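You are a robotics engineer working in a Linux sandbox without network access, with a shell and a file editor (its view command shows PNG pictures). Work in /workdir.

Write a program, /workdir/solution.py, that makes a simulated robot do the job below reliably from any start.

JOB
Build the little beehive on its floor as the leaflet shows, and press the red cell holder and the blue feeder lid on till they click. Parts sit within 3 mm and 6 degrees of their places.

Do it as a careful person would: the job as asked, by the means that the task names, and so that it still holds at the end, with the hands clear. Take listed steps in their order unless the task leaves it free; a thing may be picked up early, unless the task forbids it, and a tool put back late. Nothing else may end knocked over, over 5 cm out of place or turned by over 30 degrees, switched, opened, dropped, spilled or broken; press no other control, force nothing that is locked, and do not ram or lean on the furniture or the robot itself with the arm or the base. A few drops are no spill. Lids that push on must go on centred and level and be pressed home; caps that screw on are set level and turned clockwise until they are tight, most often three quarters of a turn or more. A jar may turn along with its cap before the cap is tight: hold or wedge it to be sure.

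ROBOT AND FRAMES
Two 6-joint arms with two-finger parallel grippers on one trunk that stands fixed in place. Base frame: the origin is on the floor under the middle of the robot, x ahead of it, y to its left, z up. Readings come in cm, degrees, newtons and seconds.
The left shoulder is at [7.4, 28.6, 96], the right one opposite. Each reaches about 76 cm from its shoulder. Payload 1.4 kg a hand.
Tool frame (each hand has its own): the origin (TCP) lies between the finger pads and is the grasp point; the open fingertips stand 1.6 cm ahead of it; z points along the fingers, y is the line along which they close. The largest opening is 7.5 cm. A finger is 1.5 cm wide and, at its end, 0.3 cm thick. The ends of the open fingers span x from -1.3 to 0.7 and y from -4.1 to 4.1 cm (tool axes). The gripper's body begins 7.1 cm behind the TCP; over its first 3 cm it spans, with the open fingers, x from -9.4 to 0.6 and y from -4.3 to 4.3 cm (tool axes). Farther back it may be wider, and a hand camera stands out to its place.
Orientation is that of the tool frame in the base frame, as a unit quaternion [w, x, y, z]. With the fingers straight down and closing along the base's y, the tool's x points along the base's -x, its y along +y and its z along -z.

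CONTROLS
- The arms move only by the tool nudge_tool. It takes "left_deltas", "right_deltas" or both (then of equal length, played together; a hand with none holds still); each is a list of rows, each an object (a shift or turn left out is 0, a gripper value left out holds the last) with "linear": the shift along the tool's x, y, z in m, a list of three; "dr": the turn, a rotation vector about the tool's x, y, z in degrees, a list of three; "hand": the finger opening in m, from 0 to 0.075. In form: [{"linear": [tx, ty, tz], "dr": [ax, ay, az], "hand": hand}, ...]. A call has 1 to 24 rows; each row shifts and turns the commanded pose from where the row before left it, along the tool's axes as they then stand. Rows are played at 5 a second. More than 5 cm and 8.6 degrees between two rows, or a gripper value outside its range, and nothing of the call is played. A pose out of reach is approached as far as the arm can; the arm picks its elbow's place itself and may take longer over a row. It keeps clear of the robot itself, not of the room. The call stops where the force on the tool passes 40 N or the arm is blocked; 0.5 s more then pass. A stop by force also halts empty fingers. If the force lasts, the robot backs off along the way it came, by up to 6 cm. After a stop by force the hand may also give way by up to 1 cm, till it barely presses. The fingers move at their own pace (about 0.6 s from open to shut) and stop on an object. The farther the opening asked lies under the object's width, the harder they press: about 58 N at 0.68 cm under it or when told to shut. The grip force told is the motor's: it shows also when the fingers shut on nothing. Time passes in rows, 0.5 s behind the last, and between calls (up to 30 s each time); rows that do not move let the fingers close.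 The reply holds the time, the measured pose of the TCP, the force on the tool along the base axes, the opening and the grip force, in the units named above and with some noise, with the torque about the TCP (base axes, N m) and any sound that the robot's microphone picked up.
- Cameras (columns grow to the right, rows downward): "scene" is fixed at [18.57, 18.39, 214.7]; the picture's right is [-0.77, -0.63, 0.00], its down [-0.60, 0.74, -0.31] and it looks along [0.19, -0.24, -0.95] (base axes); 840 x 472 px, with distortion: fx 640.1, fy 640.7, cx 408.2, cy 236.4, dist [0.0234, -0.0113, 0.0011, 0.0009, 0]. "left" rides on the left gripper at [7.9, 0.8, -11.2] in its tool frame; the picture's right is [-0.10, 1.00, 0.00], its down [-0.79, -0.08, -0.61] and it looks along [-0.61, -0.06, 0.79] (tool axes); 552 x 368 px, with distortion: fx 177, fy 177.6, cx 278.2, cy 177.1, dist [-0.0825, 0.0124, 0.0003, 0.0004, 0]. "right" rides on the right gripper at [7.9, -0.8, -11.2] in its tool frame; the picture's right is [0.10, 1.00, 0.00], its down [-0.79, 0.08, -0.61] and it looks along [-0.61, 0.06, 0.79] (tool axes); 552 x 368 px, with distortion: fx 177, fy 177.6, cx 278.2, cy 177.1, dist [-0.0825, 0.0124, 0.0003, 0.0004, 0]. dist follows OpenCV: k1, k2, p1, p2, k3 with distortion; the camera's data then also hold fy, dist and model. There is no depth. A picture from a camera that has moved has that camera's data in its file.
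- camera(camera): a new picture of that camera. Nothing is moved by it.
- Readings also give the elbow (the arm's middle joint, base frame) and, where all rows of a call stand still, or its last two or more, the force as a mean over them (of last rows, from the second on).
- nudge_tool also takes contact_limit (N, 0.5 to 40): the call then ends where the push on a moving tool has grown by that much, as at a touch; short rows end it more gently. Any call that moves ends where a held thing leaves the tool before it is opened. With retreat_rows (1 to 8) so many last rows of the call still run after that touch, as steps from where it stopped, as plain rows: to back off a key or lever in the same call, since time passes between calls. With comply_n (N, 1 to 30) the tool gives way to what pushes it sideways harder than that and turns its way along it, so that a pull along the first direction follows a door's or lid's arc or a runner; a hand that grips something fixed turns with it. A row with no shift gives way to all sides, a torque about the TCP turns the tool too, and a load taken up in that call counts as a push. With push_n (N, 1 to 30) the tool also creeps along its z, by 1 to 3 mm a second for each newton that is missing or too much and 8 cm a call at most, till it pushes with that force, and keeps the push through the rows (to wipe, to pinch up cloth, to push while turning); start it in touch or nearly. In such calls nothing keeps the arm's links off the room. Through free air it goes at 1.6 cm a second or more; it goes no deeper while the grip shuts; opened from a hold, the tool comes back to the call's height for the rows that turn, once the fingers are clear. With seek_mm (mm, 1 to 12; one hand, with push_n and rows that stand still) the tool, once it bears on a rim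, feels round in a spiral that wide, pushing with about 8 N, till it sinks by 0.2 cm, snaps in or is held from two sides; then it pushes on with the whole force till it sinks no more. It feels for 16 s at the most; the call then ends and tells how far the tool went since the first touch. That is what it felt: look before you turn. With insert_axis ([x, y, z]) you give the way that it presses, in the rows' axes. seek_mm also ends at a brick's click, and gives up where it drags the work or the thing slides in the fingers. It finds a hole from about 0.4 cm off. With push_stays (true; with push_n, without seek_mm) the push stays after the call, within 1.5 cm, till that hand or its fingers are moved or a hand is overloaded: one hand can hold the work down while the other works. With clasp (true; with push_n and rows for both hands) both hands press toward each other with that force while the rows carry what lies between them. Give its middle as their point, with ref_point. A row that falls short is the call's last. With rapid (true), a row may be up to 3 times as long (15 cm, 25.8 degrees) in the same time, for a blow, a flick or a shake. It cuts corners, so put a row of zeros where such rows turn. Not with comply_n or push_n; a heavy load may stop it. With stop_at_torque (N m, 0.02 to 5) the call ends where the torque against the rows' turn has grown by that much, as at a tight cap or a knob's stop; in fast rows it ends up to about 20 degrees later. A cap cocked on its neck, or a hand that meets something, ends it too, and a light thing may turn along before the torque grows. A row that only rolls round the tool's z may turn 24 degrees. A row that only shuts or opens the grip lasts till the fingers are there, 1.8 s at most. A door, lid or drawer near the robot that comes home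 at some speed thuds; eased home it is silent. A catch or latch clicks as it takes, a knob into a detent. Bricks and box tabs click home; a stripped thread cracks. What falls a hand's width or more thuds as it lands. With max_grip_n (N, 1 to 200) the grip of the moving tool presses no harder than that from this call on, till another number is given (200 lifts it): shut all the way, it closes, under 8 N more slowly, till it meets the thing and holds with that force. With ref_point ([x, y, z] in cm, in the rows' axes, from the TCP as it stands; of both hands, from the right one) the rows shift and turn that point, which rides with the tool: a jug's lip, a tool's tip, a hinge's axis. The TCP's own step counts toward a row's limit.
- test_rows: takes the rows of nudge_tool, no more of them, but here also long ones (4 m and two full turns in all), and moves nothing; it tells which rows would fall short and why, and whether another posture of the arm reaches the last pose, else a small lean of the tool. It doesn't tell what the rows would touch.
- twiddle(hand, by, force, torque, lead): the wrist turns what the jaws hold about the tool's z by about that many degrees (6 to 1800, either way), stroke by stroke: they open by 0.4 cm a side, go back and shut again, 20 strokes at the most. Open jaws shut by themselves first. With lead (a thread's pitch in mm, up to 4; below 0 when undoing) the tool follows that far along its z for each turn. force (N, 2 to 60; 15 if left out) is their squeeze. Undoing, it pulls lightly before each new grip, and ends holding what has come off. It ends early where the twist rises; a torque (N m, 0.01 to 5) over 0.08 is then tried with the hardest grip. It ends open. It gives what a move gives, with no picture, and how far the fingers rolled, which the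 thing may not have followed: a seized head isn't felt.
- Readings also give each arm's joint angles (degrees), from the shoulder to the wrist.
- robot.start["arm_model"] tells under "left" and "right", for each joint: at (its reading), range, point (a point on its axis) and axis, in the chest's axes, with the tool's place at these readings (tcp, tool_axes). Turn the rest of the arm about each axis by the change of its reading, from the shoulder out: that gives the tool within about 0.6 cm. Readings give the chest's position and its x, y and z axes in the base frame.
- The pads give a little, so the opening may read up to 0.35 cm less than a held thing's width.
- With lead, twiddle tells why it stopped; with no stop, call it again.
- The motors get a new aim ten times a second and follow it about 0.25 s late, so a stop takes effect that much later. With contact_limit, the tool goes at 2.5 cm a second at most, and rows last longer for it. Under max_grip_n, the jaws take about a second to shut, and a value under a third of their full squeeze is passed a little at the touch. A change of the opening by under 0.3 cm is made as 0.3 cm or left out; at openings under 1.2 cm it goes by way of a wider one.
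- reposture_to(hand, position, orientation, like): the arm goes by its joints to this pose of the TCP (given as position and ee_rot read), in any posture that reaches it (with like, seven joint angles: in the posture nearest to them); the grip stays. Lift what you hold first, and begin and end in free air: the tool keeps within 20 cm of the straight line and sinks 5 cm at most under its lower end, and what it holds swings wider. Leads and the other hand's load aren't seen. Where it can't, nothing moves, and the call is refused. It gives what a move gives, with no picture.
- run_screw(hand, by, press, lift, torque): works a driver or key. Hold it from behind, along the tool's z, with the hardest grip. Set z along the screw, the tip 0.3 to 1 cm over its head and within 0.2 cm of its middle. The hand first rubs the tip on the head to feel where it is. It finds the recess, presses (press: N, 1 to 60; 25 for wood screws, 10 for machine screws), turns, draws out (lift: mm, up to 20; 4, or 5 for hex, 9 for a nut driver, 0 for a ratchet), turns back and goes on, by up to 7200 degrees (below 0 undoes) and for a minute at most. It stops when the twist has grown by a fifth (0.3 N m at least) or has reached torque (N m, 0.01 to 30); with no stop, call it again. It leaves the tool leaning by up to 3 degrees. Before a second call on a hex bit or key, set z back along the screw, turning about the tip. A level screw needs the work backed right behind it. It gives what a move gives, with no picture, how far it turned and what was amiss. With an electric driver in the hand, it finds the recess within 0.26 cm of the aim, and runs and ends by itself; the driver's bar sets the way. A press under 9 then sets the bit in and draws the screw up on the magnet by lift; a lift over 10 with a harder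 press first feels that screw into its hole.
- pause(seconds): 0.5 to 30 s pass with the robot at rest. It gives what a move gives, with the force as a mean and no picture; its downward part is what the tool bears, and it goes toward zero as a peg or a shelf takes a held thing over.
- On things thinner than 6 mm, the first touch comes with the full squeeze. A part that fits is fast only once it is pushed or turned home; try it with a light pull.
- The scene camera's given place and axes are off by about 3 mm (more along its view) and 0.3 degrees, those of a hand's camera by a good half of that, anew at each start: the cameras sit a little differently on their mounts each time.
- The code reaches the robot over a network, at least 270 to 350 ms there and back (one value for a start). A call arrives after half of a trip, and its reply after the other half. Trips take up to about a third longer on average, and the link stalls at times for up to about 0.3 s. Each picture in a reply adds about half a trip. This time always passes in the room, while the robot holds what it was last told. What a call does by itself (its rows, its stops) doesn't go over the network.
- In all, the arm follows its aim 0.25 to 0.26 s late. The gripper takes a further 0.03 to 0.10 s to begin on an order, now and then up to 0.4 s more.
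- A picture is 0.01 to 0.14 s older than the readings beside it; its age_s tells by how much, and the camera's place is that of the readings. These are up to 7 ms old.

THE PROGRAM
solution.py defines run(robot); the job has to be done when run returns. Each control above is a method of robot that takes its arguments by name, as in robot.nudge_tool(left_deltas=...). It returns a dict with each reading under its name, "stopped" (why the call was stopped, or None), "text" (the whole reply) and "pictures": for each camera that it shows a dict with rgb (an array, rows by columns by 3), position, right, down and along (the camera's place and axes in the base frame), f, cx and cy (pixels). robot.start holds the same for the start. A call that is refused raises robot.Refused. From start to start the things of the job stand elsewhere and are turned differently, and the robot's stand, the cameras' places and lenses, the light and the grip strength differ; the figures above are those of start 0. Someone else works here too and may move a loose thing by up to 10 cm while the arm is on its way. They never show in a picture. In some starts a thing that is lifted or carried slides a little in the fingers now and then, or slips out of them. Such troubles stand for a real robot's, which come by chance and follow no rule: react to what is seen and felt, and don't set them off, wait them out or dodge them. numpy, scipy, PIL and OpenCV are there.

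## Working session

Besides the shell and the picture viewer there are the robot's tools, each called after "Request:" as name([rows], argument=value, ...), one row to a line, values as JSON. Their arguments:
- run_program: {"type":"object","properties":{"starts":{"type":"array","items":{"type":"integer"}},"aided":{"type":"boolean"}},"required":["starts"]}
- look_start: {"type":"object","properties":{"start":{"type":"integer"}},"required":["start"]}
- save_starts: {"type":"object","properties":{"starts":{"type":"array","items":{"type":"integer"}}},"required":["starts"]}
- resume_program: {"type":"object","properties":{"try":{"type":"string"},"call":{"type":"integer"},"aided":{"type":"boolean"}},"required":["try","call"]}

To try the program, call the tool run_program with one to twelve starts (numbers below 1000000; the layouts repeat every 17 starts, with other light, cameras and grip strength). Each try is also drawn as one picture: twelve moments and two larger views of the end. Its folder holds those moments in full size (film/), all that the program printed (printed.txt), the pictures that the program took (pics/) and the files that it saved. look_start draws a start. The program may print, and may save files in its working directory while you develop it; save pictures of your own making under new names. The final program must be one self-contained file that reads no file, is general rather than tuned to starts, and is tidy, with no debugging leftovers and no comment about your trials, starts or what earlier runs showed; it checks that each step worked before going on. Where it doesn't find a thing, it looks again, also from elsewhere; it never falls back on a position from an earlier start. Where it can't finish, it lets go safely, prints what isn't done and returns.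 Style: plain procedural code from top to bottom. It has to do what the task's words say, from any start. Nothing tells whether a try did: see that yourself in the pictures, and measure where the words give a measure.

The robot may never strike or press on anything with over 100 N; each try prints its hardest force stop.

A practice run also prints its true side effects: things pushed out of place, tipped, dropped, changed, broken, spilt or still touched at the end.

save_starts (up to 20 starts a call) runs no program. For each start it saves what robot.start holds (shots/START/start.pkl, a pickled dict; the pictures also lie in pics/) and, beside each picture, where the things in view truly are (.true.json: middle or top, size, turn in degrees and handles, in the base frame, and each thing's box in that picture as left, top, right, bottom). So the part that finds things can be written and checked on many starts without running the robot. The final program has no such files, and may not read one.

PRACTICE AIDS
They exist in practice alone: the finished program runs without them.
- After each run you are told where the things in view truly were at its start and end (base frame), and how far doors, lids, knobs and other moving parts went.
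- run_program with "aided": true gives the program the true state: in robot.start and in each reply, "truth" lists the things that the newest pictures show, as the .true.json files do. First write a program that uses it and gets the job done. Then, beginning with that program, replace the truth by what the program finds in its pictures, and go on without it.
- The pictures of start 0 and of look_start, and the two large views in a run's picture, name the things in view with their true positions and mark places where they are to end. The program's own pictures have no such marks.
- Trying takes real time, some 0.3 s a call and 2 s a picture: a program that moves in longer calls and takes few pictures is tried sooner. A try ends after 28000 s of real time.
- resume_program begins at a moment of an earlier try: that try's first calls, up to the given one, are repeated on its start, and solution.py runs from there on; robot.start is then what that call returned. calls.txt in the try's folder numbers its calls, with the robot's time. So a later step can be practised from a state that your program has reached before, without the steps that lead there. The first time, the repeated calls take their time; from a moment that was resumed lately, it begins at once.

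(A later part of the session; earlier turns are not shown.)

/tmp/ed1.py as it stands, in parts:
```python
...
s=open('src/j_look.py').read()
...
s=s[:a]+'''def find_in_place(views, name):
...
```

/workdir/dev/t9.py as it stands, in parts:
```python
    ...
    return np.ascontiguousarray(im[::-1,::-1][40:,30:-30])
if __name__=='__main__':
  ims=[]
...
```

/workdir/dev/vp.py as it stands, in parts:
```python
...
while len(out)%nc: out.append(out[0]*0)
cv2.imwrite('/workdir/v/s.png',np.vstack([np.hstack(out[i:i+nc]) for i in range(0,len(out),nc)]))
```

View /workdir/runs/031_start319/film.png

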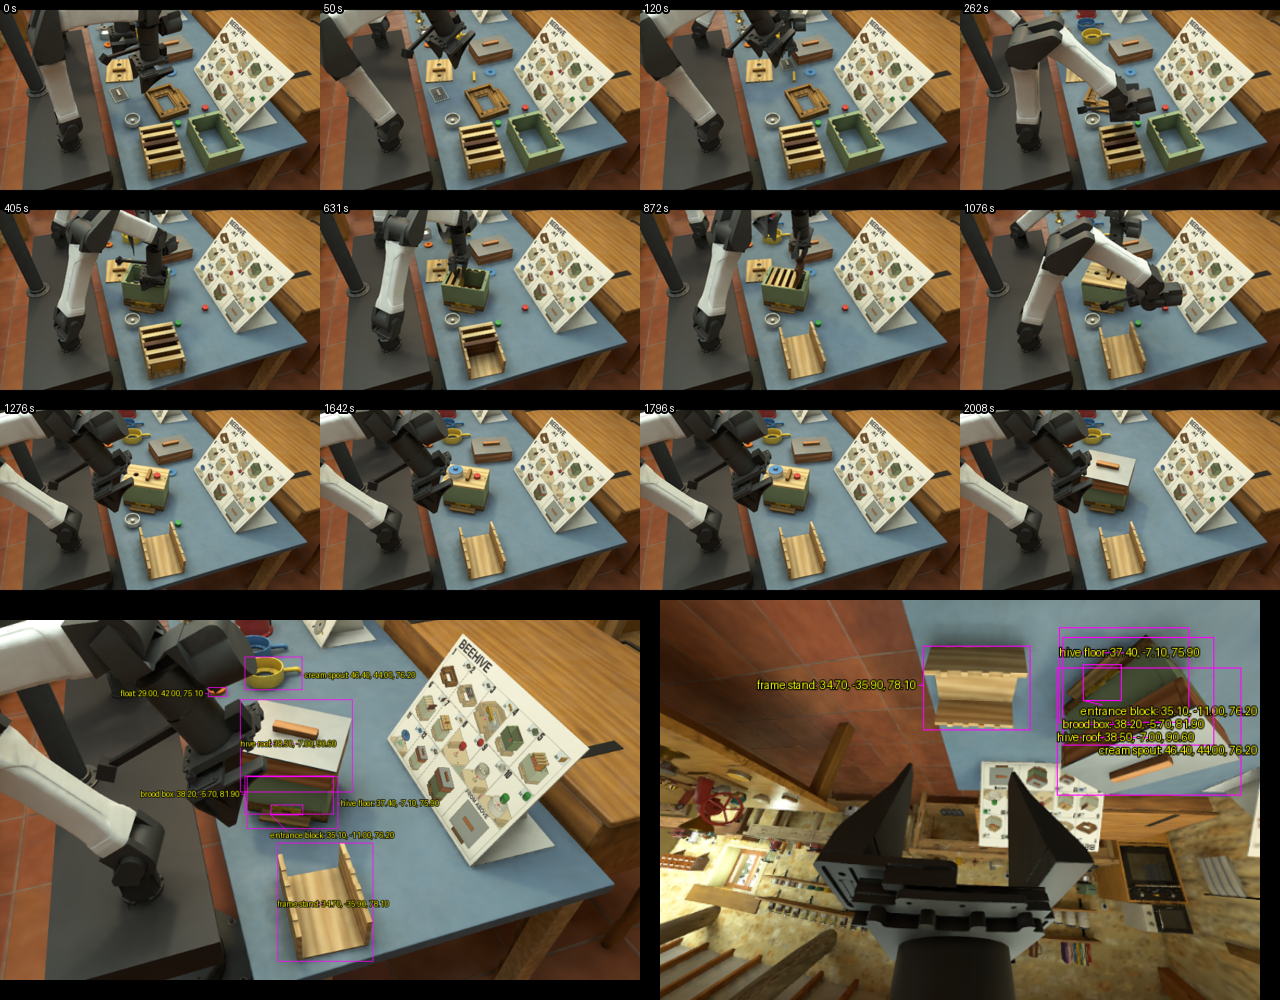

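```bash
cd /workdir && cat src/j_look.py
```

```text
# ------------------------------------------------------------------------------------------------------------ looking

ERROR_SPREAD = np.array([0.5, 0.7, 0.7, 1.5, 1.5, 1.5, 0.3, 0.3, 0.3])
HAND_SPREAD = np.array([0.5, 0.5, 0.5, 1.2, 1.2, 1.2])
SURVEY = [(15, -32, 110, 78, 0, 0), (-22, -10, 92, 80, 0, 0), (-25, 22, 55, 84, 0, 0), (10, 10, 70, 82, 0, 0)]
SURE = {"leaflet": 0.2, "roof": 0.42, "crown": 0.3, "floor": 0.22, "stand": 0.3, "box": 0.35,
        "grille": 0.45, "dish": 0.42, "lid": 0.45, "block": 0.4, "holder": 0.45, "cup": 0.45,
        **dict.fromkeys(IN_STAND, 0.36)}
STEADY, PLAIN, DOUBTFUL = 0.71, 0.62, 0.42      # of the evidence that a thing is where it is believed to be
WELL_AIMED, BADLY_AIMED = 0.77, 0.6             # of the edges that fit in a hand's view
FARTHEST = 75.0                                 # ahead of the robot, at which a part can still be fetched
UNSURE = set()                                  # parts that may have tipped over or come to lie on something


def take_views(robot, cameras):
    return [make_view(camera, robot.camera(camera=camera)["pictures"][camera]) for camera in cameras]


def learn_error(hand):
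    """Makes the arm's error explain where the hand has been seen to be."""
    arm, seen = ARMS[hand], where(hand)
    for _ in range(2):
        tool = true_tool(hand, arm["joints"])
        miss = (step_between(tool, seen).reshape(2, 3) @ tool[:3, :3].T).ravel()
        rates = np.c_[jacobian(hand, arm["joints"] + arm["error"][:6]), np.eye(6)[:, :3]] * ERROR_SPREAD
        arm["error"] = arm["error"] + ERROR_SPREAD * np.linalg.lstsq(rates, miss, rcond=None)[0]
    arm["seen_at"] = arm["joints"]


def fit_views(views, spreads, boldness=1):
    """Fits the hands, the things on the table and, within these spreads, the things that are in doubt."""
    hands = sorted((hand for hand in HANDS if any(hand in view["camera"] for view in views)), key=held_by)
    names, doubts = others_than("leaflet"), {}
    spreads = {name: spread * boldness for name, spread in spreads.items()}
    for hand in hands:
        arm = ARMS[hand]
        moved = 99 if arm["seen_at"] is None else np.abs(arm["joints"] - arm["seen_at"]).max()
        doubts[hand] = HAND_SPREAD * min((0.2 + moved / 30) * boldness, 1)
        for name in set(spreads) & set(held_by(hand)):
            lock_on([view for view in views if hand in view["camera"]], family(name), name, spreads[name])
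        for share in (1, 0.3) if moved > 15 else (1,):
            lock_on(views, names, hand, doubts[hand] * share)
    for name in spreads:
        lock_on(views, family(name), name, spreads[name])
    free = {name: table_spread(name, 0.15, 0.7) for name in names if WORLD[name]["parent"] is None}
    free.update({view["camera"]: np.full(6, 0.2) for view in views if "scene" in view["camera"]}, **doubts)
    free.update(spreads)
    fit = refine(views, names, free, {name: WORLD[name]["pose"] for name in free})
    for hand in hands:
        learn_error(hand)
    return fit


def colour_seen(views, name):
    """How many of the points inside a thing the views should show, and in what share of them its colour shows."""
    points, matches = carried(where(name), SOLIDS[name]), []
    for view in views:
        pixels, inside = project(view, points)
        hiding = [other for other in things() if other != name]
        inside &= ~robot_hides(view["camera"], points) & ~things_hide(view["camera"], points, hiding)
        matches += list(shares_of(view, values_at(view["soft"], pixels[inside])) @ paint_of(name))
    return len(matches), np.sum(matches) / max(1, len(matches))


def evidence(views, fit, name):
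    """How well edges and colours bear out a thing's pose, from 0 to 1. What hardly shows isn't doubted."""
    counts, shares = np.transpose([fit[member] for member in family(name)])
    count, colour = colour_seen(views, name) if name not in BUILT + ["floor"] * bool(BUILT) else (0, 0.0)
    by_colour = max(0.25, counts.sum() / 400 - 0.1) + (1.5 * count * colour + 6) / (count + 12)
    return min((counts @ shares + 10) / (counts.sum() + 14), by_colour)


def find_swing(views, name):
    """Searches how far a held part has swung about the line between the pads, and puts it so if that fits clearly
    better. Returns the angle."""
    hand, now, spread, swings = holder_of(name), where(name), slip_spread(name, 1), []
    pads = where(hand) @ shifted(z=0.9)
    for angle in range(-50, 51, 5):
        put(name, pads @ turned(y=angle) @ inverse(pads) @ now, hand)
        lock_on(views, family(name), name, spread, 40)
        fit = refine(views, family(name), {name: spread}, {name: WORLD[name]["pose"]})
        by_chance = (angle != 0) * (0.03 + 1.2 / np.sqrt(fit[name][0] + 1))
        swings.append((evidence(views, fit, name) - by_chance, angle, where(name)))
    _, angle, frame = max(swings, key=lambda swing: swing[0])
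    put(name, frame if angle else now, hand)
    return angle


def look(robot, cameras, spreads):
    """Takes pictures and fits them, with wider spreads where needed. Makes sure that the things in doubt are there, and
    returns the least evidence of that."""
    views, before, fits = take_views(robot, cameras), (dict(WORLD), dict(ARMS)), []
    for boldness in (1, 2.5, 5):
        for state, start in zip((WORLD, ARMS), before):
            state.update({name: dict(entry) for name, entry in start.items()})
        fit = fit_views(views, spreads, boldness)
        scores = {name: evidence(views, fit, name) for name in spreads}
        fits.append((sum(scores.values()) - 0.02 * boldness, scores, dict(WORLD), dict(ARMS)))
        if min(scores.values()) > PLAIN:
            break
    _, scores, world, arms = max(fits, key=lambda entry: entry[0])
    WORLD.update(world)
    for hand in HANDS:
        ARMS[hand] = before[1][hand]
        ARMS[hand].update(arms[hand])
    for name in filter(holder_of, spreads):
        if scores[name] < STEADY and find_swing(views, name):
            raise Trouble(f"the {name} has swung in the fingers")
    if min(scores.values()) < DOUBTFUL:
        raise Trouble(f"the {min(scores, key=scores.get)} isn't where it was expected")
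    return min(scores.values())


def find_in_place(views, name):
    """Looks whether a part that has been lost is in a slot of the stand or on its seat; a frame may hang there by one
    lug. Returns whether it is."""
    last = where(name)
    places = [("stand", slot) for slot in IN_STAND.values()] * (name in IN_STAND)
    places += [(PARTS[name]["carrier"], PARTS[name]["seat"])] * (name == ORDER[len(BUILT)])
    places = [(carrier, where(carrier) @ place) for carrier, place in places if carrier in things()]
    taken = [where(other)[:3, 3] for other in others_than(name) if other in IN_STAND]
    best = 0.72, last, "nowhere"
    for (carrier, place), angle in itertools.product(places, range(-36, 37, 12) if name in IN_STAND else [0]):
        if length((place - last)[:2, 3]) < 8 and all(length(other - place[:3, 3]) > 1 for other in taken):
            lug, spread = shifted(0, -5.7 * np.sign(angle), 6.7), seat_spread(name, 2 if angle else 1)
            put(name, place @ lug @ turned(x=angle) @ inverse(lug), carrier)
            lock_on(views, [name], name, spread)
            fit = refine(views, [name], {name: spread}, {name: WORLD[name]["pose"]})
            score = (fit[name][0] > 30) * evidence(views, fit, name) - 0.04 * bool(angle)
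            best = max(best, (score, where(name), carrier), key=lambda entry: entry[0])
    put(name, *best[1:])
    return name in things()


def find(views, name, within=None):
    """Searches the views for a thing that stands on the table, or for one that has strayed within some distance and may
    lie anyhow. Keeps it where it fits best, if that is well enough."""
    if name in PARTS and find_in_place(views, name):
        return 1.0
    last = where(name)
    if within is None:
        score, frame = search(views, name, RESTS[name][0])
    else:
        near = length((CELLS - last[:3, 3])[:, :2]) < within + size_of(name) / 2
        area = GROUND["ours"] & near & (CELLS[:, 0] < FARTHEST)
        found = [search(views, name, rest, area=area, askew=askew) for rest in RESTS[name] for askew in (False, True)]
        found.append(search(views, name, shifted(*-last[:2, 3]) @ last, [(*last[:2, 3], 0, 0)], area, True))
        score, frame = max(found, key=lambda pair: pair[0])
    put(name, *((frame, None) if score > SURE[name] else (last, "nowhere")))
    return score


def settle_turn(views, name):
    """Turns a thing round that looks nearly the same after half a turn, if it fits clearly better that way."""
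    now = where(name)
    kept, other = (search(views, name, RESTS[name][0], [(*now[:2, 3], yaw_of(now) + turn, 0)]) for turn in (0, 180))
    put(name, other[1] if other[0] > 1.05 * kept[0] + 0.01 else now)


def take_posture(robot, posture):
    for hand in HANDS:
        mirror = [1 if hand == "left" else -1, 1, 1, 1, 1, 1]
        travel(robot, hand, np.array(posture, float) * mirror, None if held_by(hand) else 7.5)


def find_bearings(robot):
    """Finds the table and the large things with the scene camera alone, with the arms now here and now there, and then
    how the cameras sit on the hands."""
    for name in SURE:
        put(name, np.eye(4), "nowhere")
    for name, members in COMES_WITH.items():
        for member, place in members.items():
            put(member, place, name)
    for posture in SURVEY:
        take_posture(robot, posture)
        views = take_views(robot, ["scene"])
        if not TABLE_TINT:
            learn_table_tint(views[0])
        map_ground(views[0])
        for name in 2 * missing_things():
            if name not in SMALL and name not in things():
                find(views, name)
        if set(missing_things()) <= set(SMALL):
            break
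    take_posture(robot, SURVEY[0])
    for hand, view in zip(HANDS, take_views(robot, HANDS)):
        camera = view["camera"]
        refine([view], [hand], {camera: np.array([0.15, 0.15, 0.2, 0.17, 0.17, 0.17])}, {camera: WORLD[camera]["pose"]})
        learn_table_tint(view)


def take_aim(view, hand):
    """Finds how a hand points from the things that its camera shows; by their colours first where that is unknown or
    their edges fit badly. Returns the share of the edges that fit."""
    names, start, aims = [name for name in others_than("leaflet") if hand not in lineage(name)], where(hand), []
    for attempt in range(4):
        put(hand, start)
        if attempt or ARMS[hand]["seen_at"] is None:
            aim_by_colour(view, hand)
        for share in (1, 0.3):
            lock_on([view], names, hand, HAND_SPREAD * share)
        aims.append((overall(refine([view], names, {hand: HAND_SPREAD * 0.3}, {hand: where(hand)})), where(hand)))
        if aims[-1][0] > WELL_AIMED:
            break
    share, frame = max(aims, key=lambda aim: aim[0])
    put(hand, frame)
    return share


def missing_things():
    return [name for name in SURE if WORLD[name]["parent"] == "nowhere"]


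def was_seen(name):
    return where(name)[2, 3] > TABLE / 2


def free_parts():
    """The parts that lie by themselves, with nothing in or on them."""
    return [name for name in PARTS if WORLD[name]["parent"] is None and family(name) == [name]]


def check_top(fit):
    """Where a part from the crown board on plainly isn't on its carrier any more, it and those after it are to be built
    again. What it carried has strayed too, unless the lid holds it together."""
    for name in BUILT[ORDER.index("crown"):]:
        if name in fit and fit[name][0] > 100 and fit[name][1] < 0.5 and fit[PARTS[name]["carrier"]][1] > 0.7:
            for member in [name] if "lid" in family(name) and name == "dish" else family(name):
                forget(member)
            del BUILT[BUILT.index(name):]
            return


def survey(robot):
    """Checks what is on the table and searches for what is missing, from one posture after another till all is found.
    At first all parts stand on the table; one that is missed later has strayed."""
    first = not GROUND["ours"].any()
    if len(TABLE_TINT) < 3:
        find_bearings(robot)
    for count, posture in enumerate(SURVEY):
        take_posture(robot, posture)
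        views = take_views(robot, ["scene", *HANDS])
        aimed = views[:1] + [view for hand, view in zip(HANDS, views[1:]) if take_aim(view, hand) > BADLY_AIMED]
        for name in filter(holder_of, things()):
            find_swing(views, name)
        fit = fit_views(views, {name: slip_spread(name, 2) for name in filter(holder_of, things())})
        for name in [name for name in fit if WORLD[name]["parent"] is None and evidence(aimed, fit, name) < DOUBTFUL]:
            forget(name)
        check_top(fit)
        for view in aimed:
            map_ground(view)
        for name in missing_things():
            strayed = not first and name in PARTS and was_seen(name) and not (name == "floor" and BUILT)
            UNSURE.update([name] * bool(strayed))
            find(aimed, name, 50 if strayed else None)
        GROUND["ours"] |= known_cells(others_than("leaflet"))
        for name in {"floor", "crown"} & set(filter(is_standing, free_parts())):
            settle_turn(aimed, name)
        if count >= first and set(SURE if first else PARTS) <= set(things()):
            return


def inspect(robot, name):
    """Looks closely, from two sides, at how a part lies that may have strayed."""
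    for hand in HANDS:
        travel(robot, hand, plan_watch(other_hand(hand), name, 0), 7.5)
    views = take_views(robot, HANDS)
    forget(name)
    fit_views(views, {})
    find(views, name, 8)
    if name not in things():
        raise Trouble(f"the {name} isn't where it was expected")


def slip_spread(name, scale):
    """The spread of a held part, in its own axes: it can shift and turn between the pads, and little across them."""
    across = np.abs(WORLD[name]["pose"][1, :3])
    spread = np.r_[0.25 - 0.19 * across, 0.8 + 1.7 * across] * scale
    spread[5] *= 1e-3 if PARTS[name]["round"] else 1
    return spread


def seat_spread(name, scale):
    return np.array([0.15, 0.15, 0.15, 1.5, 1.5, 1e-3 if PARTS[name]["round"] else 1.5]) * scale


def carrier_spreads(name, scale):
    """The spreads of a thing that carries another, and of what it stands on the table with."""
    base = lineage(name)[-1]
    spreads = {base: table_spread(base, 0.3 * scale, 2 * scale)}
    if name != base:
        spreads[name] = seat_spread(name, 0.5) * (1, 1, 0.1, 0.1, 0.1, 0.3)
    return spreads


def rest_spreads(name, scale):
    """The spreads of a thing at rest, and of what carries it."""
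    if WORLD[name]["parent"] is None:
        return {name: table_spread(name, 0.5 * scale, 4 * scale)}
    return {**carrier_spreads(WORLD[name]["parent"], scale), name: seat_spread(name, scale)}
```

```bash
cd /workdir && cat src/g_find.py
```

```text
# ------------------------------------------------------------------------------------------------------ finding things
# A tint is (log red/green, log blue/green, log brightness), less that of the table. A colour runs from shade to light.

COLOURS = {"table": ((0.0, 0.0, -0.7), (0.0, 0.0, 0.2)), "grey": ((0.14, -0.16, -0.5), (0.11, -0.09, 0.5)),
           "pine": ((0.36, -0.56, 0.1), (0.17, -0.26, 0.38)), "brown": ((0.52, -0.95, -1.2), (0.33, -0.42, -0.1)),
           "dark": ((0.55, -0.6, -1.8), (0.36, -0.25, -0.4)), "yellow": ((0.33, -1.3, -0.8), (0.19, -0.6, 0.25)),
           "sage": ((0.03, -0.43, -1.0), (0.04, -0.3, 0.25)), "green": ((-0.66, -0.7, -1.1), (-0.3, -0.42, 0.0)),
           "red": ((1.05, -0.2, -0.7), (0.55, -0.08, 0.05)), "blue": ((-0.38, 0.26, -0.6), (-0.13, 0.11, 0.15))}
PAINT = {"floor": ["brown"], "grille": ["grey"], "block": ["yellow"], "box": ["sage"], "dummy": ["dark"],
         "crown": ["pine"], "holder": ["red"], "dish": ["grey"], "cup": ["green"], "lid": ["blue"], "roof": ["grey"],
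         "leaflet": ["grey"], "sheet": ["grey", "pine"], "stand": ["pine", "brown", "dark", "yellow"],
         **dict.fromkeys(FRAMES, ["pine", "yellow", "brown"])}
TABLE_TINT = {}
CELLS = corners(np.arange(10, 100), np.arange(-70, 70), (TABLE,))   # the table's plane, centimetre by centimetre
GROUND = {"bare": np.zeros(len(CELLS), bool), "ours": np.zeros(len(CELLS), bool)}     # ours: bare, or once under a part


def tint_of(colours):
    logs = np.log(np.maximum(colours, 0) + 10)
    return np.stack([logs[..., 0] - logs[..., 1], logs[..., 2] - logs[..., 1], logs.mean(axis=-1)], axis=-1)


def values_at(image, pixels):
    rows, columns = image.shape[:2]
    return image[np.clip(np.rint(pixels[..., 1]).astype(int), 0, rows - 1),
                 np.clip(np.rint(pixels[..., 0]).astype(int), 0, columns - 1)]


def learn_table_tint(view):
    """Takes the commonest bluish tint in the middle of the work area as the table's."""
    points = corners(np.arange(35, 70), np.arange(-40, 40), (TABLE,))
    pixels, inside = project(view, points)
    tints = tint_of(values_at(view["soft"], pixels[inside & ~robot_hides(view["camera"], points)]))
    blueness = tints[:, 1] - tints[:, 0]
    tint = np.median(tints[blueness >= np.percentile(blueness, 75)], axis=0)
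    TABLE_TINT[view["camera"]] = np.median(tints[np.argsort(length((tints - tint)[:, :2]))[:len(tints) // 3]], axis=0)


def shares_of(view, colours):
    """For colours in a view: the share of each of COLOURS."""
    tints = (tint_of(colours) - TABLE_TINT[view["camera"]]).astype(np.float32)
    likely = []
    for ends in np.array(list(COLOURS.values()), np.float32):
        width = 0.035 + 0.1 * length(ends.mean(axis=0)[:2])
        scale = np.array([width, width, 0.3], np.float32)
        away, run = (tints - ends[0]) / scale, (ends[1] - ends[0]) / scale
        away -= np.clip(away @ run / (run @ run), 0, 1)[..., None] * run
        likely.append((1 + np.sum(away * away, axis=-1) / 6) ** -4.5 / width ** 1.5)
    return np.stack(likely, axis=-1) / (sum(likely) + 0.15)[..., None]


def colour_shares(view):
    if "shares" not in view:
        view["shares"] = shares_of(view, view["soft"])
    return view["shares"]


def map_ground(view):
    """Notes where the view shows the bare table."""
    pixels, inside = project(view, CELLS)
    seen = inside & ~robot_hides(view["camera"], CELLS) & ~things_hide(view["camera"], CELLS, things())
    GROUND["bare"] |= seen & (values_at(colour_shares(view), pixels)[:, 0] > 0.6)
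    solid = cv2.morphologyEx(GROUND["bare"].reshape(90, -1).astype(np.uint8), cv2.MORPH_OPEN, np.ones((3, 3)))
    patches = cv2.connectedComponents(cv2.dilate(solid, np.ones((9, 9))))[1][solid > 0]
    GROUND["outline"] = ConvexHull(CELLS[solid.ravel() > 0][patches == np.bincount(patches).argmax(), :2]).equations


def off_table(points):
    """How far the points lie outside the part of the table that has been seen; below zero inside."""
    return np.max(points[..., :2] @ GROUND["outline"][:, :2].T + GROUND["outline"][:, 2], axis=-1)


def known_cells(names):
    """The cells that have shown the bare table or lie by these things."""
    known = GROUND["bare"].copy()
    for name in names:
        known |= outside_bounds(SHAPES[name], into(where(name), CELLS)) < 2.5 + SHAPES[name]["high"][2] / 3
    return cv2.morphologyEx(known.reshape(90, -1).astype(np.uint8), cv2.MORPH_CLOSE, np.ones((2, 2))).ravel() > 0


def points_inside(shape):
    points = RANDOM.uniform(shape["low"], shape["high"], (3000, 3))
    return points[depth_outside(shape, points) < -0.05][:120]


SOLIDS = {name: points_inside(shape) for name, shape in SHAPES.items()}


def paint_of(name):
    return np.isin(list(COLOURS), PAINT[name]).astype(np.float32)


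def paint_at(name, point):
    """The colours that a point on a thing can have. The middle of a frame is all comb."""
    _, across, height = into(where(name), point)
    is_comb = name in FRAMES and abs(across) < 4.2 and 0.8 < height < 6.5
    return np.isin(list(COLOURS), ["yellow"] if is_comb else PAINT[name]).astype(np.float32)


def family(name):
    return [other for other in things() if name in lineage(other)]


def heights_over(name, points):
    """How high a thing stands over points of the table."""
    frame = where(name)
    sky = frame[:3, 3] + 5000 * UP
    return np.maximum((sky[2] - TABLE) * (1 - first_hit(SHAPES[name], into(frame, sky), into(frame, points))), 0)


def top_samples(name):
    """Points on top of a thing and of what it carries, with their paints, and pairs of low and high points just beside
    it. They are given in the base's axes, from the point on the table under its origin."""
    members = family(name)
    extent = np.vstack([carried(where(member), SHAPES[member]["points"]) for member in members])[:, :2]
    across, along = (np.arange(ends.min() - 1.5, ends.max() + 1.5, 0.25) for ends in extent.T)
    grid = corners(across, along, (TABLE,))
    tops = np.array([heights_over(member, grid) for member in members], np.float32)
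    height = tops.max(axis=0).reshape(len(across), -1)
    near, far = (cv2.dilate(height, cv2.getStructuringElement(cv2.MORPH_ELLIPSE, (size, size))) for size in (5, 7))
    core = RANDOM.permutation(np.flatnonzero(cv2.erode(height, np.ones((3, 3))) > 0))[:60]
    ring = RANDOM.permutation(np.flatnonzero(~binary_fill_holes(near) & (far > 0)))[:40]
    heights = height.ravel()[core] * (RANDOM.uniform(0.2, 1, len(core)) if name == "box" else 1)
    on, origin = grid[core] + np.outer(heights, UP), (*where(name)[:2, 3], TABLE)
    paints = [paint_at(members[index], point) for index, point in zip(tops.argmax(axis=0)[core], on)]
    beside = np.array([grid[ring], grid[ring] + np.outer(far.ravel()[ring], UP)])
    return on - origin, np.reshape(paints, (-1, len(COLOURS))), beside - origin


def open_pixels(view, names):
    """A map of where the picture shows neither the robot nor these things."""
    fx, fy, cx, cy, *distortion = view["lens"]
    rows, columns = view["image"].shape[:2]
    pixels = corners(np.arange(1.5, rows, 4), np.arange(1.5, columns, 4), (0,))[:, None, 1::-1].copy()
    rays = cv2.undistortPoints(pixels, np.array([[fx, 0, cx], [0, fy, cy], [0, 0, 1]]), np.array(distortion, float))
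    eye = where(view["camera"])
    rays = np.c_[rays[:, 0], np.ones(len(rays))] @ eye[:3, :3].T
    points = eye[:3, 3] + rays * np.minimum((eye[2, 3] - TABLE) / np.maximum(-rays[:, 2], 1e-6), 400)[:, None]
    hidden = robot_hides(view["camera"], points) | things_hide(view["camera"], points, names)
    return ~cv2.resize(hidden.reshape(len(np.arange(1.5, rows, 4)), -1).astype(np.uint8), (columns, rows)).astype(bool)


def spread_out(points, places):
    """The points as they lie with the thing at each place (x, y, turn, height)."""
    flat = (points[:, :2] @ (1, 1j)) * np.exp(1j * np.radians(places[:, 2:3])) + places[:, :2] @ [[1], [1j]]
    return np.dstack([flat.real, flat.imag, points[:, 2] + places[:, 3:] + TABLE])


def cell_values(table_map, points):
    return values_at(table_map.reshape(90, -1), (points[..., :2] - CELLS[0, :2])[..., ::-1])


def laid_on(ground, samples, places):
    """The places, each at the height at which the thing lies there on a map of heights."""
    places = np.c_[places[:, :3], np.zeros(len(places))]
    if ground.any():
        places[:, 3] = np.percentile(cell_values(ground, spread_out(samples[0], places)), 80, axis=1, method="lower")
    return places


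def colour_match(view, shown, samples, places):
    """For each place: how well the colours on and beside the thing fit, and what share of it shows."""
    core, paints, ring = samples
    pixels, inside = project(view, spread_out(np.vstack([core, *ring]), places))
    seen, shares, count = inside & values_at(shown, pixels), values_at(colour_shares(view), pixels), len(core)
    on = np.sum(np.sum(shares[:, :count] * paints, axis=-1) * seen[:, :count], axis=1)
    beside = 0.7 * shares[:, count:] @ paints.sum(axis=0) / max(count, 1) + 0.3 * (1 - shares[:, count:, 0])
    beside = np.where(seen[:, count:], beside, 0.15).reshape(len(places), 2, -1)
    showing = seen[:, :count].sum(axis=1)
    return on / (showing + 1) - beside.min(axis=1).sum(axis=1) / max(ring.shape[1], 1), showing / max(count, 1)


def joint_match(views, shown, samples, places):
    """The colour match over several views; what shows only a little counts for less."""
    match, share = np.transpose([colour_match(*pair, samples, places) for pair in zip(views, shown)], (1, 0, 2))
    return np.sum(match * share, axis=0) / np.maximum(share.sum(axis=0), 0.7)


def candidates(views, shown, name, samples, ground, area):
    """The places that the colours speak for, for a thing that lies as it does now on a map of heights; within an area
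    of cells, if one is given."""
    size, on_end = size_of(name), abs(where(name)[2, 2]) > 0.5
    spacing = min(0.5 + size / 12, 2.5)
    span = 360 if not on_end or name in ("floor", "crown", "stand") else 1 if is_round(name) else 180
    if name == "leaflet":
        places = corners(np.arange(50, 100, spacing), np.arange(-40, 25, spacing), (-100, -90, -80))
    else:
        places = corners(np.arange(12, 95, spacing), np.arange(-62, 56, spacing), np.arange(0, span, 22.5))
        places = places[off_table(places) < 3 - size / 5]
    few = samples[0][:16], samples[1][:16], samples[2][:, :6]
    places = laid_on(ground, few, places)
    if area is not None:
        places = places[cell_values(area, spread_out(few[0], places)).mean(axis=1) > 0.8]
    if not len(places):
        return []
    places = places[np.argsort(-joint_match(views, shown, few, places))[:800]]
    for noise in (0.5, 0.4, 0.3, 0.2, 0.1):
        places = places[np.argsort(-joint_match(views, shown, samples, places))[:100]]
        steps = RANDOM.normal(size=(7, len(places), 4)) * (spacing, spacing, 110 * spacing / size, 0) * noise
        places = laid_on(ground, samples, np.vstack([places, *(places + steps)]))
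    scores = joint_match(views, shown, samples, places)
    chosen = []
    for place in places[np.argsort(-scores)[:np.sum(scores > max(0.1, 0.6 * scores.max()))]]:
        alike = [length((place - other)[:2]) < 2 and abs(wrapped(place[2] - other[2], span)) < 12 for other in chosen]
        if len(chosen) < (3 if area is None else 5) and not any(alike):
            chosen.append(place)
    for place in chosen[:(span == 360) * (1 if area is None else 2)]:
        middle = spread_out(samples[0] * (not on_end), place[None])[0].mean(axis=0)
        chosen.append(np.r_[2 * middle[:2] - place[:2], place[2] + 180, place[3]])
    return chosen


def off_rest(name, rest):
    """How far, at most, a thing is above or below where it would be in a rest."""
    return np.abs(carried(where(name) - rest, SHAPES[name]["points"])[:, 2]).max()


def is_standing(name):
    return off_rest(name, RESTS[name][0]) < 0.1


def settled(name, rest):
    """The pose of a thing after it has settled, where it is, into a rest."""
    turn = turned(z=yaw_of(where(name) @ inverse(rest)))
    return pose((*where(name)[:2, 3], rest[2, 3]), (turn @ rest)[:3, :3])


def table_spread(name, shift, turn, askew=False):
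    """The spread of a thing that nothing carries. If it lies in a rest it stays so, unless it may lie askew."""
    if askew or min(off_rest(name, rest) for rest in RESTS[name]) > 0.1:
        spread = np.repeat([shift, turn], 3).astype(float)
    else:
        spread = np.r_[shift * (1 - where(name)[2, :3] ** 2), turn * where(name)[2, :3] ** 2]
    spread[5] *= not is_round(name)
    return np.maximum(spread, 1e-3)


def overall(fit, names=None):
    """The share of these bodies' edge points that a fit has matched."""
    counts, shares = np.transpose([fit[name] for name in names or fit])
    return counts @ shares / (counts.sum() + 4)


def misfit(name):
    """How far a thing reaches into the table or other things, or else how far it floats above all of them."""
    points = carried(where(name), np.vstack([SHAPES[name]["points"], SOLIDS[name]]))
    others = [other for other in things() if name not in lineage(other)]
    gaps = [depth_outside(SHAPES[other], into(where(other), points)).min() for other in others]
    return abs(min(gaps + [points[:, 2].min() - TABLE]))


def search(views, name, rest, places=(), area=None, askew=False):
    """Looks for a thing that lies in a rest, or about so, askew or on top of others; at these places or all over the
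    table. One that has strayed is kept to an area, and its edges count for more. Returns a score and the best pose."""
    put(name, rest)
    members, samples = family(name), top_samples(name)
    others = [other for other in things() if other not in members]
    ground = np.max([0 * CELLS[:, 2]] + [heights_over(other, CELLS) for other in others if askew], axis=0)
    shown = [open_pixels(view, [] if askew else others) for view in views]
    best = 0.0, rest
    for x, y, turn, height in places or candidates(views, shown, name, samples, ground, area):
        put(name, shifted(x, y, height) @ turned(z=turn) @ rest)
        for share in (2.0, 1.5, 1.0, 0.4) if askew else (1.0, 0.4):
            lock_on(views, members, name, table_spread(name, 0.6 * share, 5 * share, askew))
        fit = refine(views, members, {name: table_spread(name, 0.5, 4, askew)}, {name: where(name)})
        if off_rest(name, rest) < 0.25 + size_of(name) / 50:
            put(name, settled(name, rest))
        place = np.zeros((1, 4))
        place[0, :2] = where(name)[:2, 3]
        own = top_samples(name)
        own[2][0, :, 2] = np.minimum(own[2][1, :, 2], height)
        score = joint_match(views, shown, own, place)[0] * overall(fit)
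        if area is not None:
            score *= (0.7 + overall(fit)) * (1 if tilt_of(rest) < 45 else 0.93)
        if askew:
            score *= 0.9 / (1 + misfit(name) ** 2 / 2)
        best = max(best, (score, where(name)), key=lambda pair: pair[0])
    return best


def aim_by_colour(view, hand):
    """Turns a hand about its camera till the known things and the bare table show in their colours."""
    loose = [name for name in things() if WORLD[name]["parent"] is None]
    samples = [top_samples(name) for name in loose]
    ground = CELLS[RANDOM.permutation(np.flatnonzero(GROUND["bare"] & (np.abs(CELLS[:, 1]) < 50)))[:400]]
    points = np.vstack([ground] + [core + (*where(name)[:2, 3], TABLE) for name, (core, _, _) in zip(loose, samples)])
    paints = np.vstack([np.tile(np.eye(len(COLOURS))[0], (len(ground), 1))] + [sample[1] for sample in samples])
    keep = ~things_hide(view["camera"], points + 0.1 * UP, things())
    eye, shown = where(view["camera"]), open_pixels(view, [])
    local, paints = into(eye, points[keep]), paints[keep]
    turns = np.zeros((1, 3))
    for noise, count in ((3.5, 1500), (1.0, 30), (0.4, 30)):
        turns = (turns[:, None] + RANDOM.normal(size=(len(turns), count, 3)) * noise).reshape(-1, 3)
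        pixels, inside = project(view, carried(eye, local @ Rotation.from_rotvec(turns, degrees=True).as_matrix()))
        match = np.sum(values_at(colour_shares(view), pixels) * paints, axis=-1)
        scores = np.where(inside & values_at(shown, pixels), match, 0.55).mean(axis=1)
        turns = turns[np.argsort(-scores)[:15]]
    put(hand, eye @ turned(*turns[0]) @ inverse(WORLD[view["camera"]]["pose"]))
```

```bash
cd /workdir && sed -n 735,852p runs/031_start319/calls.txt | awk '{printf "%s:%s:%s  ", $1,$2,substr($4,1,4)}'; echo; ls runs/031_start319/pics/*.png | tail -125 | xargs -n1 basename | tr '\n' ' '; cat dev/core.py; ls runs/031_start319/film; cat runs/031_start319/pics/$(ls runs/031_start319/pics | grep json | tail -1) | head -c 900
```

```text
735:1428.6:came  736:1429.1:came  737:1432.4:nudg  738:1434.4:nudg  739:1436.1:nudg  740:1438.1:nudg  741:1440.9:nudg  742:1441.3:came  743:1441.8:came  744:1444.3:test  745:1450.0:nudg  746:1451.0:nudg  747:1451.8:test  748:1456.3:nudg  749:1456.6:came  750:1459.9:nudg  751:1460.2:came  752:1463.0:nudg  753:1465.1:nudg  754:1466.7:nudg  755:1469.5:nudg  756:1469.9:came  757:1471.6:test  758:1477.3:nudg  759:1480.0:nudg  760:1480.6:test  761:1485.2:nudg  762:1485.5:came  763:1486.0:came  764:1490.4:nudg  765:1490.7:came  766:1491.2:came  767:1494.6:nudg  768:1495.0:came  769:1495.5:came  770:1498.5:nudg  771:1500.4:nudg  772:1501.8:nudg  773:1503.2:nudg  774:1504.6:nudg  775:1506.1:nudg  776:1507.5:nudg  777:1511.0:nudg  778:1512.6:nudg  779:1514.6:nudg  780:1517.7:nudg  781:1518.0:came  782:1518.6:came  783:1520.3:test  784:1525.9:nudg  785:1526.2:came  786:1529.1:nudg  787:1531.5:nudg  788:1533.6:nudg  789:1533.9:came  790:1536.7:nudg  791:1538.5:nudg  792:1541.4:nudg  793:1541.7:came  794:1544.0:test  795:1546.4:nudg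  796:1547.4:repo  797:1548.6:nudg  798:1549.9:nudg  799:1550.3:test  800:1554.8:nudg  801:1555.1:test  802:1560.1:nudg  803:1560.4:came  804:1560.8:came  805:1561.3:came  806:1568.9:test  807:1573.1:nudg  808:1573.8:test  809:1579.6:nudg  810:1581.3:nudg  811:1581.6:came  812:1582.0:came  813:1587.5:nudg  814:1588.8:nudg  815:1589.2:test  816:1593.5:nudg  817:1593.8:test  818:1599.5:nudg  819:1601.0:nudg  820:1601.3:came  821:1601.8:came  822:1602.2:came  823:1609.2:test  824:1614.3:nudg  825:1615.0:test  826:1620.7:nudg  827:1622.3:nudg  828:1622.6:came  829:1623.0:came  830:1627.4:nudg  831:1628.9:nudg  832:1629.2:test  833:1634.3:nudg  834:1634.7:test  835:1640.3:nudg  836:1641.8:nudg  837:1642.2:came  838:1642.7:came  839:1643.2:came  840:1649.9:test  841:1654.3:nudg  842:1655.0:test  843:1660.7:nudg  844:1661.7:nudg  845:1662.0:came  846:1662.5:came  847:1666.8:nudg  848:1668.1:nudg  849:1668.4:test  850:1672.6:nudg  851:1673.0:test  852:1678.7:nudg  
600_right.png 602_left.png 603_right.png 605_left.png 606_right.png 611_left.png 612_right.png 617_left.png 618_right.png 620_left.png 621_right.png 623_left.png 624_right.png 626_left.png 627_right.png 630_left.png 631_right.png 634_left.png 635_right.png 640_left.png 641_right.png 644_right.png 648_right.png 656_right.png 666_left.png 667_right.png 670_left.png 671_right.png 676_left.png 677_right.png 679_left.png 680_right.png 682_left.png 683_right.png 700_left.png 701_right.png 710_scene.png 711_left.png 712_right.png 715_right.png 719_right.png 732_left.png 733_right.png 736_right.png 738_right.png 742_right.png 749_left.png 750_right.png 752_left.png 753_right.png 756_left.png 757_right.png 759_left.png 760_right.png 765_left.png 766_right.png 770_right.png 772_right.png 777_right.png 784_left.png 785_right.png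 787_left.png 788_right.png 790_left.png 791_right.png 797_left.png 798_right.png 804_left.png 806_left.png 811_left.png 817_left.png 818_right.png 820_left.png 821_right.png 824_left.png 825_right.png 837_left.png 838_right.png 841_left.png 845_left.png 849_left.png 859_scene.png 860_left.png 861_right.png 867_left.png 868_right.png 876_scene.png 877_left.png 878_right.png 884_left.png 885_right.png 893_scene.png 894_left.png 895_right.png 901_left.png 902_right.png 910_scene.png 911_left.png 912_right.png 918_left.png 919_right.png 927_scene.png 928_left.png 929_right.png 935_left.png 936_right.png 944_scene.png 945_left.png 946_right.png 951_left.png 952_right.png 959_scene.png 960_left.png 961_right.png 967_left.png 968_right.png 976_scene.png 977_left.png 978_right.png 983_left.png 984_right.png 991_scene.png 992_left.png 993_right.png 999_left.png import sys,glob,pickle,json,time
sys.path.insert(0,'/workdir/dev')
for f in sorted(glob.glob('/workdir/src/*.py')): exec(compile(open(f).read(),f,'exec'))
np.set_printoptions(precision=2,suppress=True,linewidth=170)
TN={'hive floor':'floor','floor grille':'grille','entrance block':'block','brood box':'box','dummy board':'dummy','crown board':'crown','feeder dish':'dish','feeder cup':'cup','hive roof':'roof','queen cell holder':'holder','feeder lid':'lid','frame stand':'stand'}
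def truth(th):
    out={};k=0
    for t in th:
        n=TN.get(t['name'])
        if t['name']=='comb frame': k+=1;n=f'frame {k}'
        if n is None: continue
        out[n]=shifted(*t['centre'][:2],t['foot_top_z'][0])@turned(z=t['yaw'])@shifted(y=1.5*(n=='floor'))
    return out
def draw(view,names,sc=2,flip=True):
    im=cv2.resize(view['image'].astype(np.uint8)[...,::-1],None,fx=sc,fy=sc,interpolation=cv2.INTER_CUBIC)
    for n,(p,a) in visible_edges(view,names).items():
        for u in project(view,carried(where(n),p))[0]:
            cv2.circle(im,tuple(np.rint(((u+.5)*sc-.5)*8).astype(int).tolist()),5,(255,0,255),-1,cv2.LINE_AA,3)
    return np.ascontiguousarray(im[::-1,::-1]) if flip and 'scene' not in view['camera'] else im
def save(ims,nc,name='s'):
    H=max(i.shape[0] for i in ims);W=max(i.shape[1] for i in ims)
    ims=[np.pad(i,((0,H-i.shape[0]),(0,W-i.shape[1]),(0,0))) for i in ims]
    while len(ims)%nc: ims.append(ims[0]*0)
    cv2.imwrite(f'/workdir/v/{name}.png',np.vstack([np.hstack(ims[i:i+nc]) for i in range(0,len(ims),nc)]))
def setarm(r,st):
    for h in HANDS:
        ARMS[h].update(joints=read_joints(r,h),opening=r[h+'_opening']);put(h,tool_at(h,ARMS[h]['joints']))
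        WORLD[h+' camera']={'parent':h,'pose':inverse(tool_at(h,read_joints(st,h)))@camera_pose(st['pictures'][h])}
    put('scene camera',camera_pose(st['pictures']['scene']))
def plot(series,title='',W=300,H=220):
    im=np.full((H,W,3),255,np.uint8);lo=min(np.min(s) for s in series);hi=max(np.max(s) for s in series)+1e-6;n=max(len(s) for s in series)
    for s,c in zip(series,[(0,0,0),(0,0,255),(255,0,0),(0,160,0),(200,0,200),(0,140,255)]):
        P=np.c_[10+np.arange(len(s))*(W-20)/max(1,n-1),H-10-(np.array(s)-lo)/(hi-lo)*(H-35)].astype(np.int32)
        cv2.polylines(im,[P],False,c,1,cv2.LINE_AA)
        for p in P: cv2.circle(im,tuple(p.tolist()),1,c,-1)
    cv2.putText(im,f'{title} {lo:.2f}..{hi:.2f}',(5,15),0,.45,(0,0,0),1);cv2.rectangle(im,(0,0),(W-1,H-1),(128,128,128));return im
def load(s):
    WORLD.clear();put('nowhere',np.eye(4));st=pickle.load(open(f'/workdir/shots/{s}/start.pkl','rb'));setarm(st,st)
    return st,truth(json.load(open(f'/workdir/shots/{s}/pics/000_scene.true.json'))['things'])
import copy
_LOGS={}
def getlog(run):
    if run not in _LOGS: _LOGS[run]=pickle.load(open(f'/workdir/runs/{run}/log.pkl','rb'))
    return _LOGS[run]
def looks(run): return [e for e in getlog(run) if e[0]=='look']
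def restore(run,call,after=True):
    e=next(e for e in looks(run) if e[1]>=call);W,A=copy.deepcopy(e[4 if after else 3])[:2]
    WORLD.clear();WORLD.update(W)
    if len(e[3])>2: TABLE_TINT.update(e[4][2]);BUILT[:]=e[4][3]
    for g in getlog(run):
        if g[0]=='ground' and g[1]<=e[1]+3:
            GROUND.update(g[2])
    if 'outline' in GROUND and 'seen' in GROUND:
        now=dict(WORLD);g=next(g for g in getlog(run) if g[0]=='ground');WORLD.update(g[3][0]);GROUND['ours']=known_cells(others_than('leaflet'));WORLD.update(now)
    for h in HANDS: ARMS[h].clear();ARMS[h].update(A[h])
    V=[]
    for c,cam,meta in e[2]:
        f=picfile(run,c);assert cam in f;V.append(make_view(cam,{**meta,'rgb':cv2.imread(f)[...,::-1]}))
    return V,e
def crop(view,point,half=60,sc=5,names=None):
    u=np.rint(project(view,np.array([point],float))[0][0]).astype(int);out=[]
    for ns in ([],) if names is None else ([],names):
        im=np.pad(draw(view,ns,sc,False),((300*sc,)*2,(300*sc,)*2,(0,0)));x,y=(np.clip(u,-150,700)+300)*sc
        im=im[y-half*sc*3//4:y+half*sc*3//4,x-half*sc:x+half*sc];out.append(np.ascontiguousarray(im[::-1,::-1]) if 'scene' not in view['camera'] else im)
    return out

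_PF={}
def picfile(run,c):
    if run not in _PF:
        calls=[p[0] for e in looks(run) for p in e[2]]+[e[1] for e in getlog(run) if e[0]=='pic']
        allc=[int(l.split()[0]) for l in open(f'/workdir/runs/{run}/calls.txt') if l.split()[-1]=='camera' or 'camera' in l]
        fs=sorted((f for f in glob.glob(f'/workdir/runs/{run}/pics/*.png') if '/000_' not in f),key=lambda f:int(f.split('/')[-1].split('_')[0]))
        _PF[run]=dict(zip(allc[::-1],fs[::-1]))
    return _PF[run][c]
00_0s.png
01_50s.png
02_120s.png
03_262s.png
04_405s.png
05_631s.png
06_872s.png
07_1076s.png
08_1276s.png
09_1642s.png
10_1796s.png
11_2008s.png
{"position": [39.53, 34.25, 91.62], "right": [0.4961, 0.8664, 0.0576], "down": [0.0078, -0.0708, 0.9975], "along": [0.8682, -0.4944, -0.0419], "f": 177.0, "cx": 278.2, "cy": 177.1, "fy": 177.6, "dist": [-0.0825, 0.0124, 0.0003, 0.0004, 0], "model": "radial", "age_s": 0.037}
```

View /workdir/runs/031_start314/film.png

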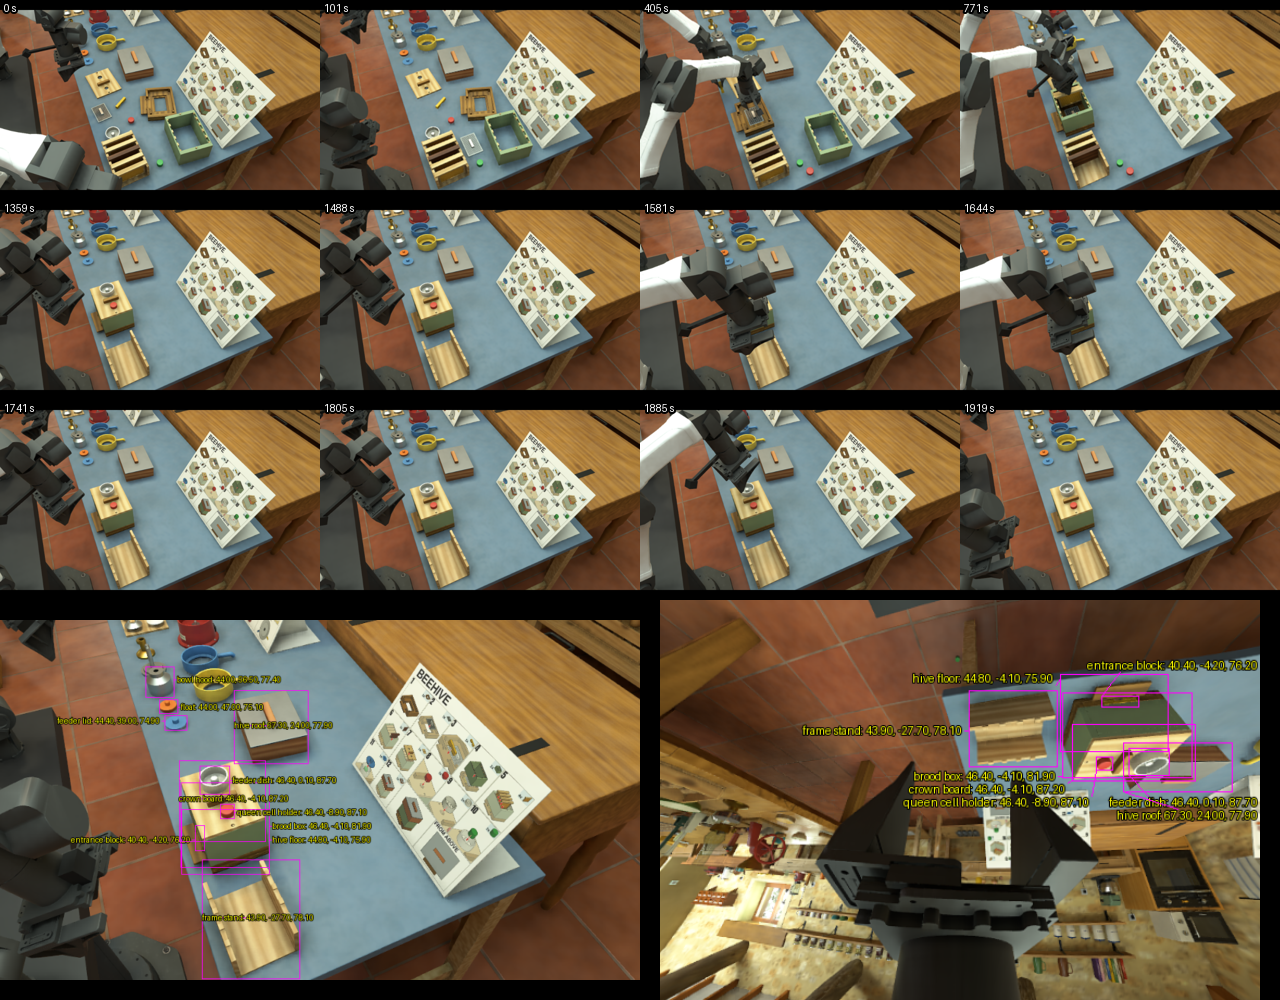

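```bash
cd /workdir && export OMP_NUM_THREADS=1 OPENBLAS_NUM_THREADS=1 && cat > dev/sheet.py <<'E'
import sys,glob,cv2,numpy as np
def pics(run):
    allc=[int(l.split()[0]) for l in open(f'/workdir/runs/{run}/calls.txt') if 'camera' in l]
    fs=sorted((f for f in glob.glob(f'/workdir/runs/{run}/pics/*.png') if '/000_' not in f),key=lambda f:int(f.split('/')[-1].split('_')[0]))
    return dict(zip(allc[::-1],fs[::-1]))
if __name__=='__main__':
    P=pics(sys.argv[1]);ims=[]
    for c in map(int,sys.argv[3:]):
        im=cv2.imread(P[c])
        im=cv2.resize(im,(552,310)) if 'scene' in P[c] else np.ascontiguousarray(im[::-1,::-1])
        im=np.pad(im,((0,368-im.shape[0]),(0,0),(0,0)))
        cv2.putText(im,f'{c} {P[c].split("_")[-1][:-4]}',(5,20),0,.6,(0,255,255),2);ims.append(im)
    nc=int(sys.argv[2])
    while len(ims)%nc: ims.append(ims[0]*0)
    cv2.imwrite('/workdir/v/s.png',np.vstack([np.hstack(ims[i:i+nc]) for i in range(0,len(ims),nc)]))
E
python dev/sheet.py 031_start319 3 785 789 793 803 804 811 812 828 829 943 944 950; grep -v "^$" runs/031_start319/printed.txt | head -3
```

```text
Setback: the holder doesn't sit right
Setback: the roof slipped out of the fingers
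Setback: the roof isn't where it was expected
```

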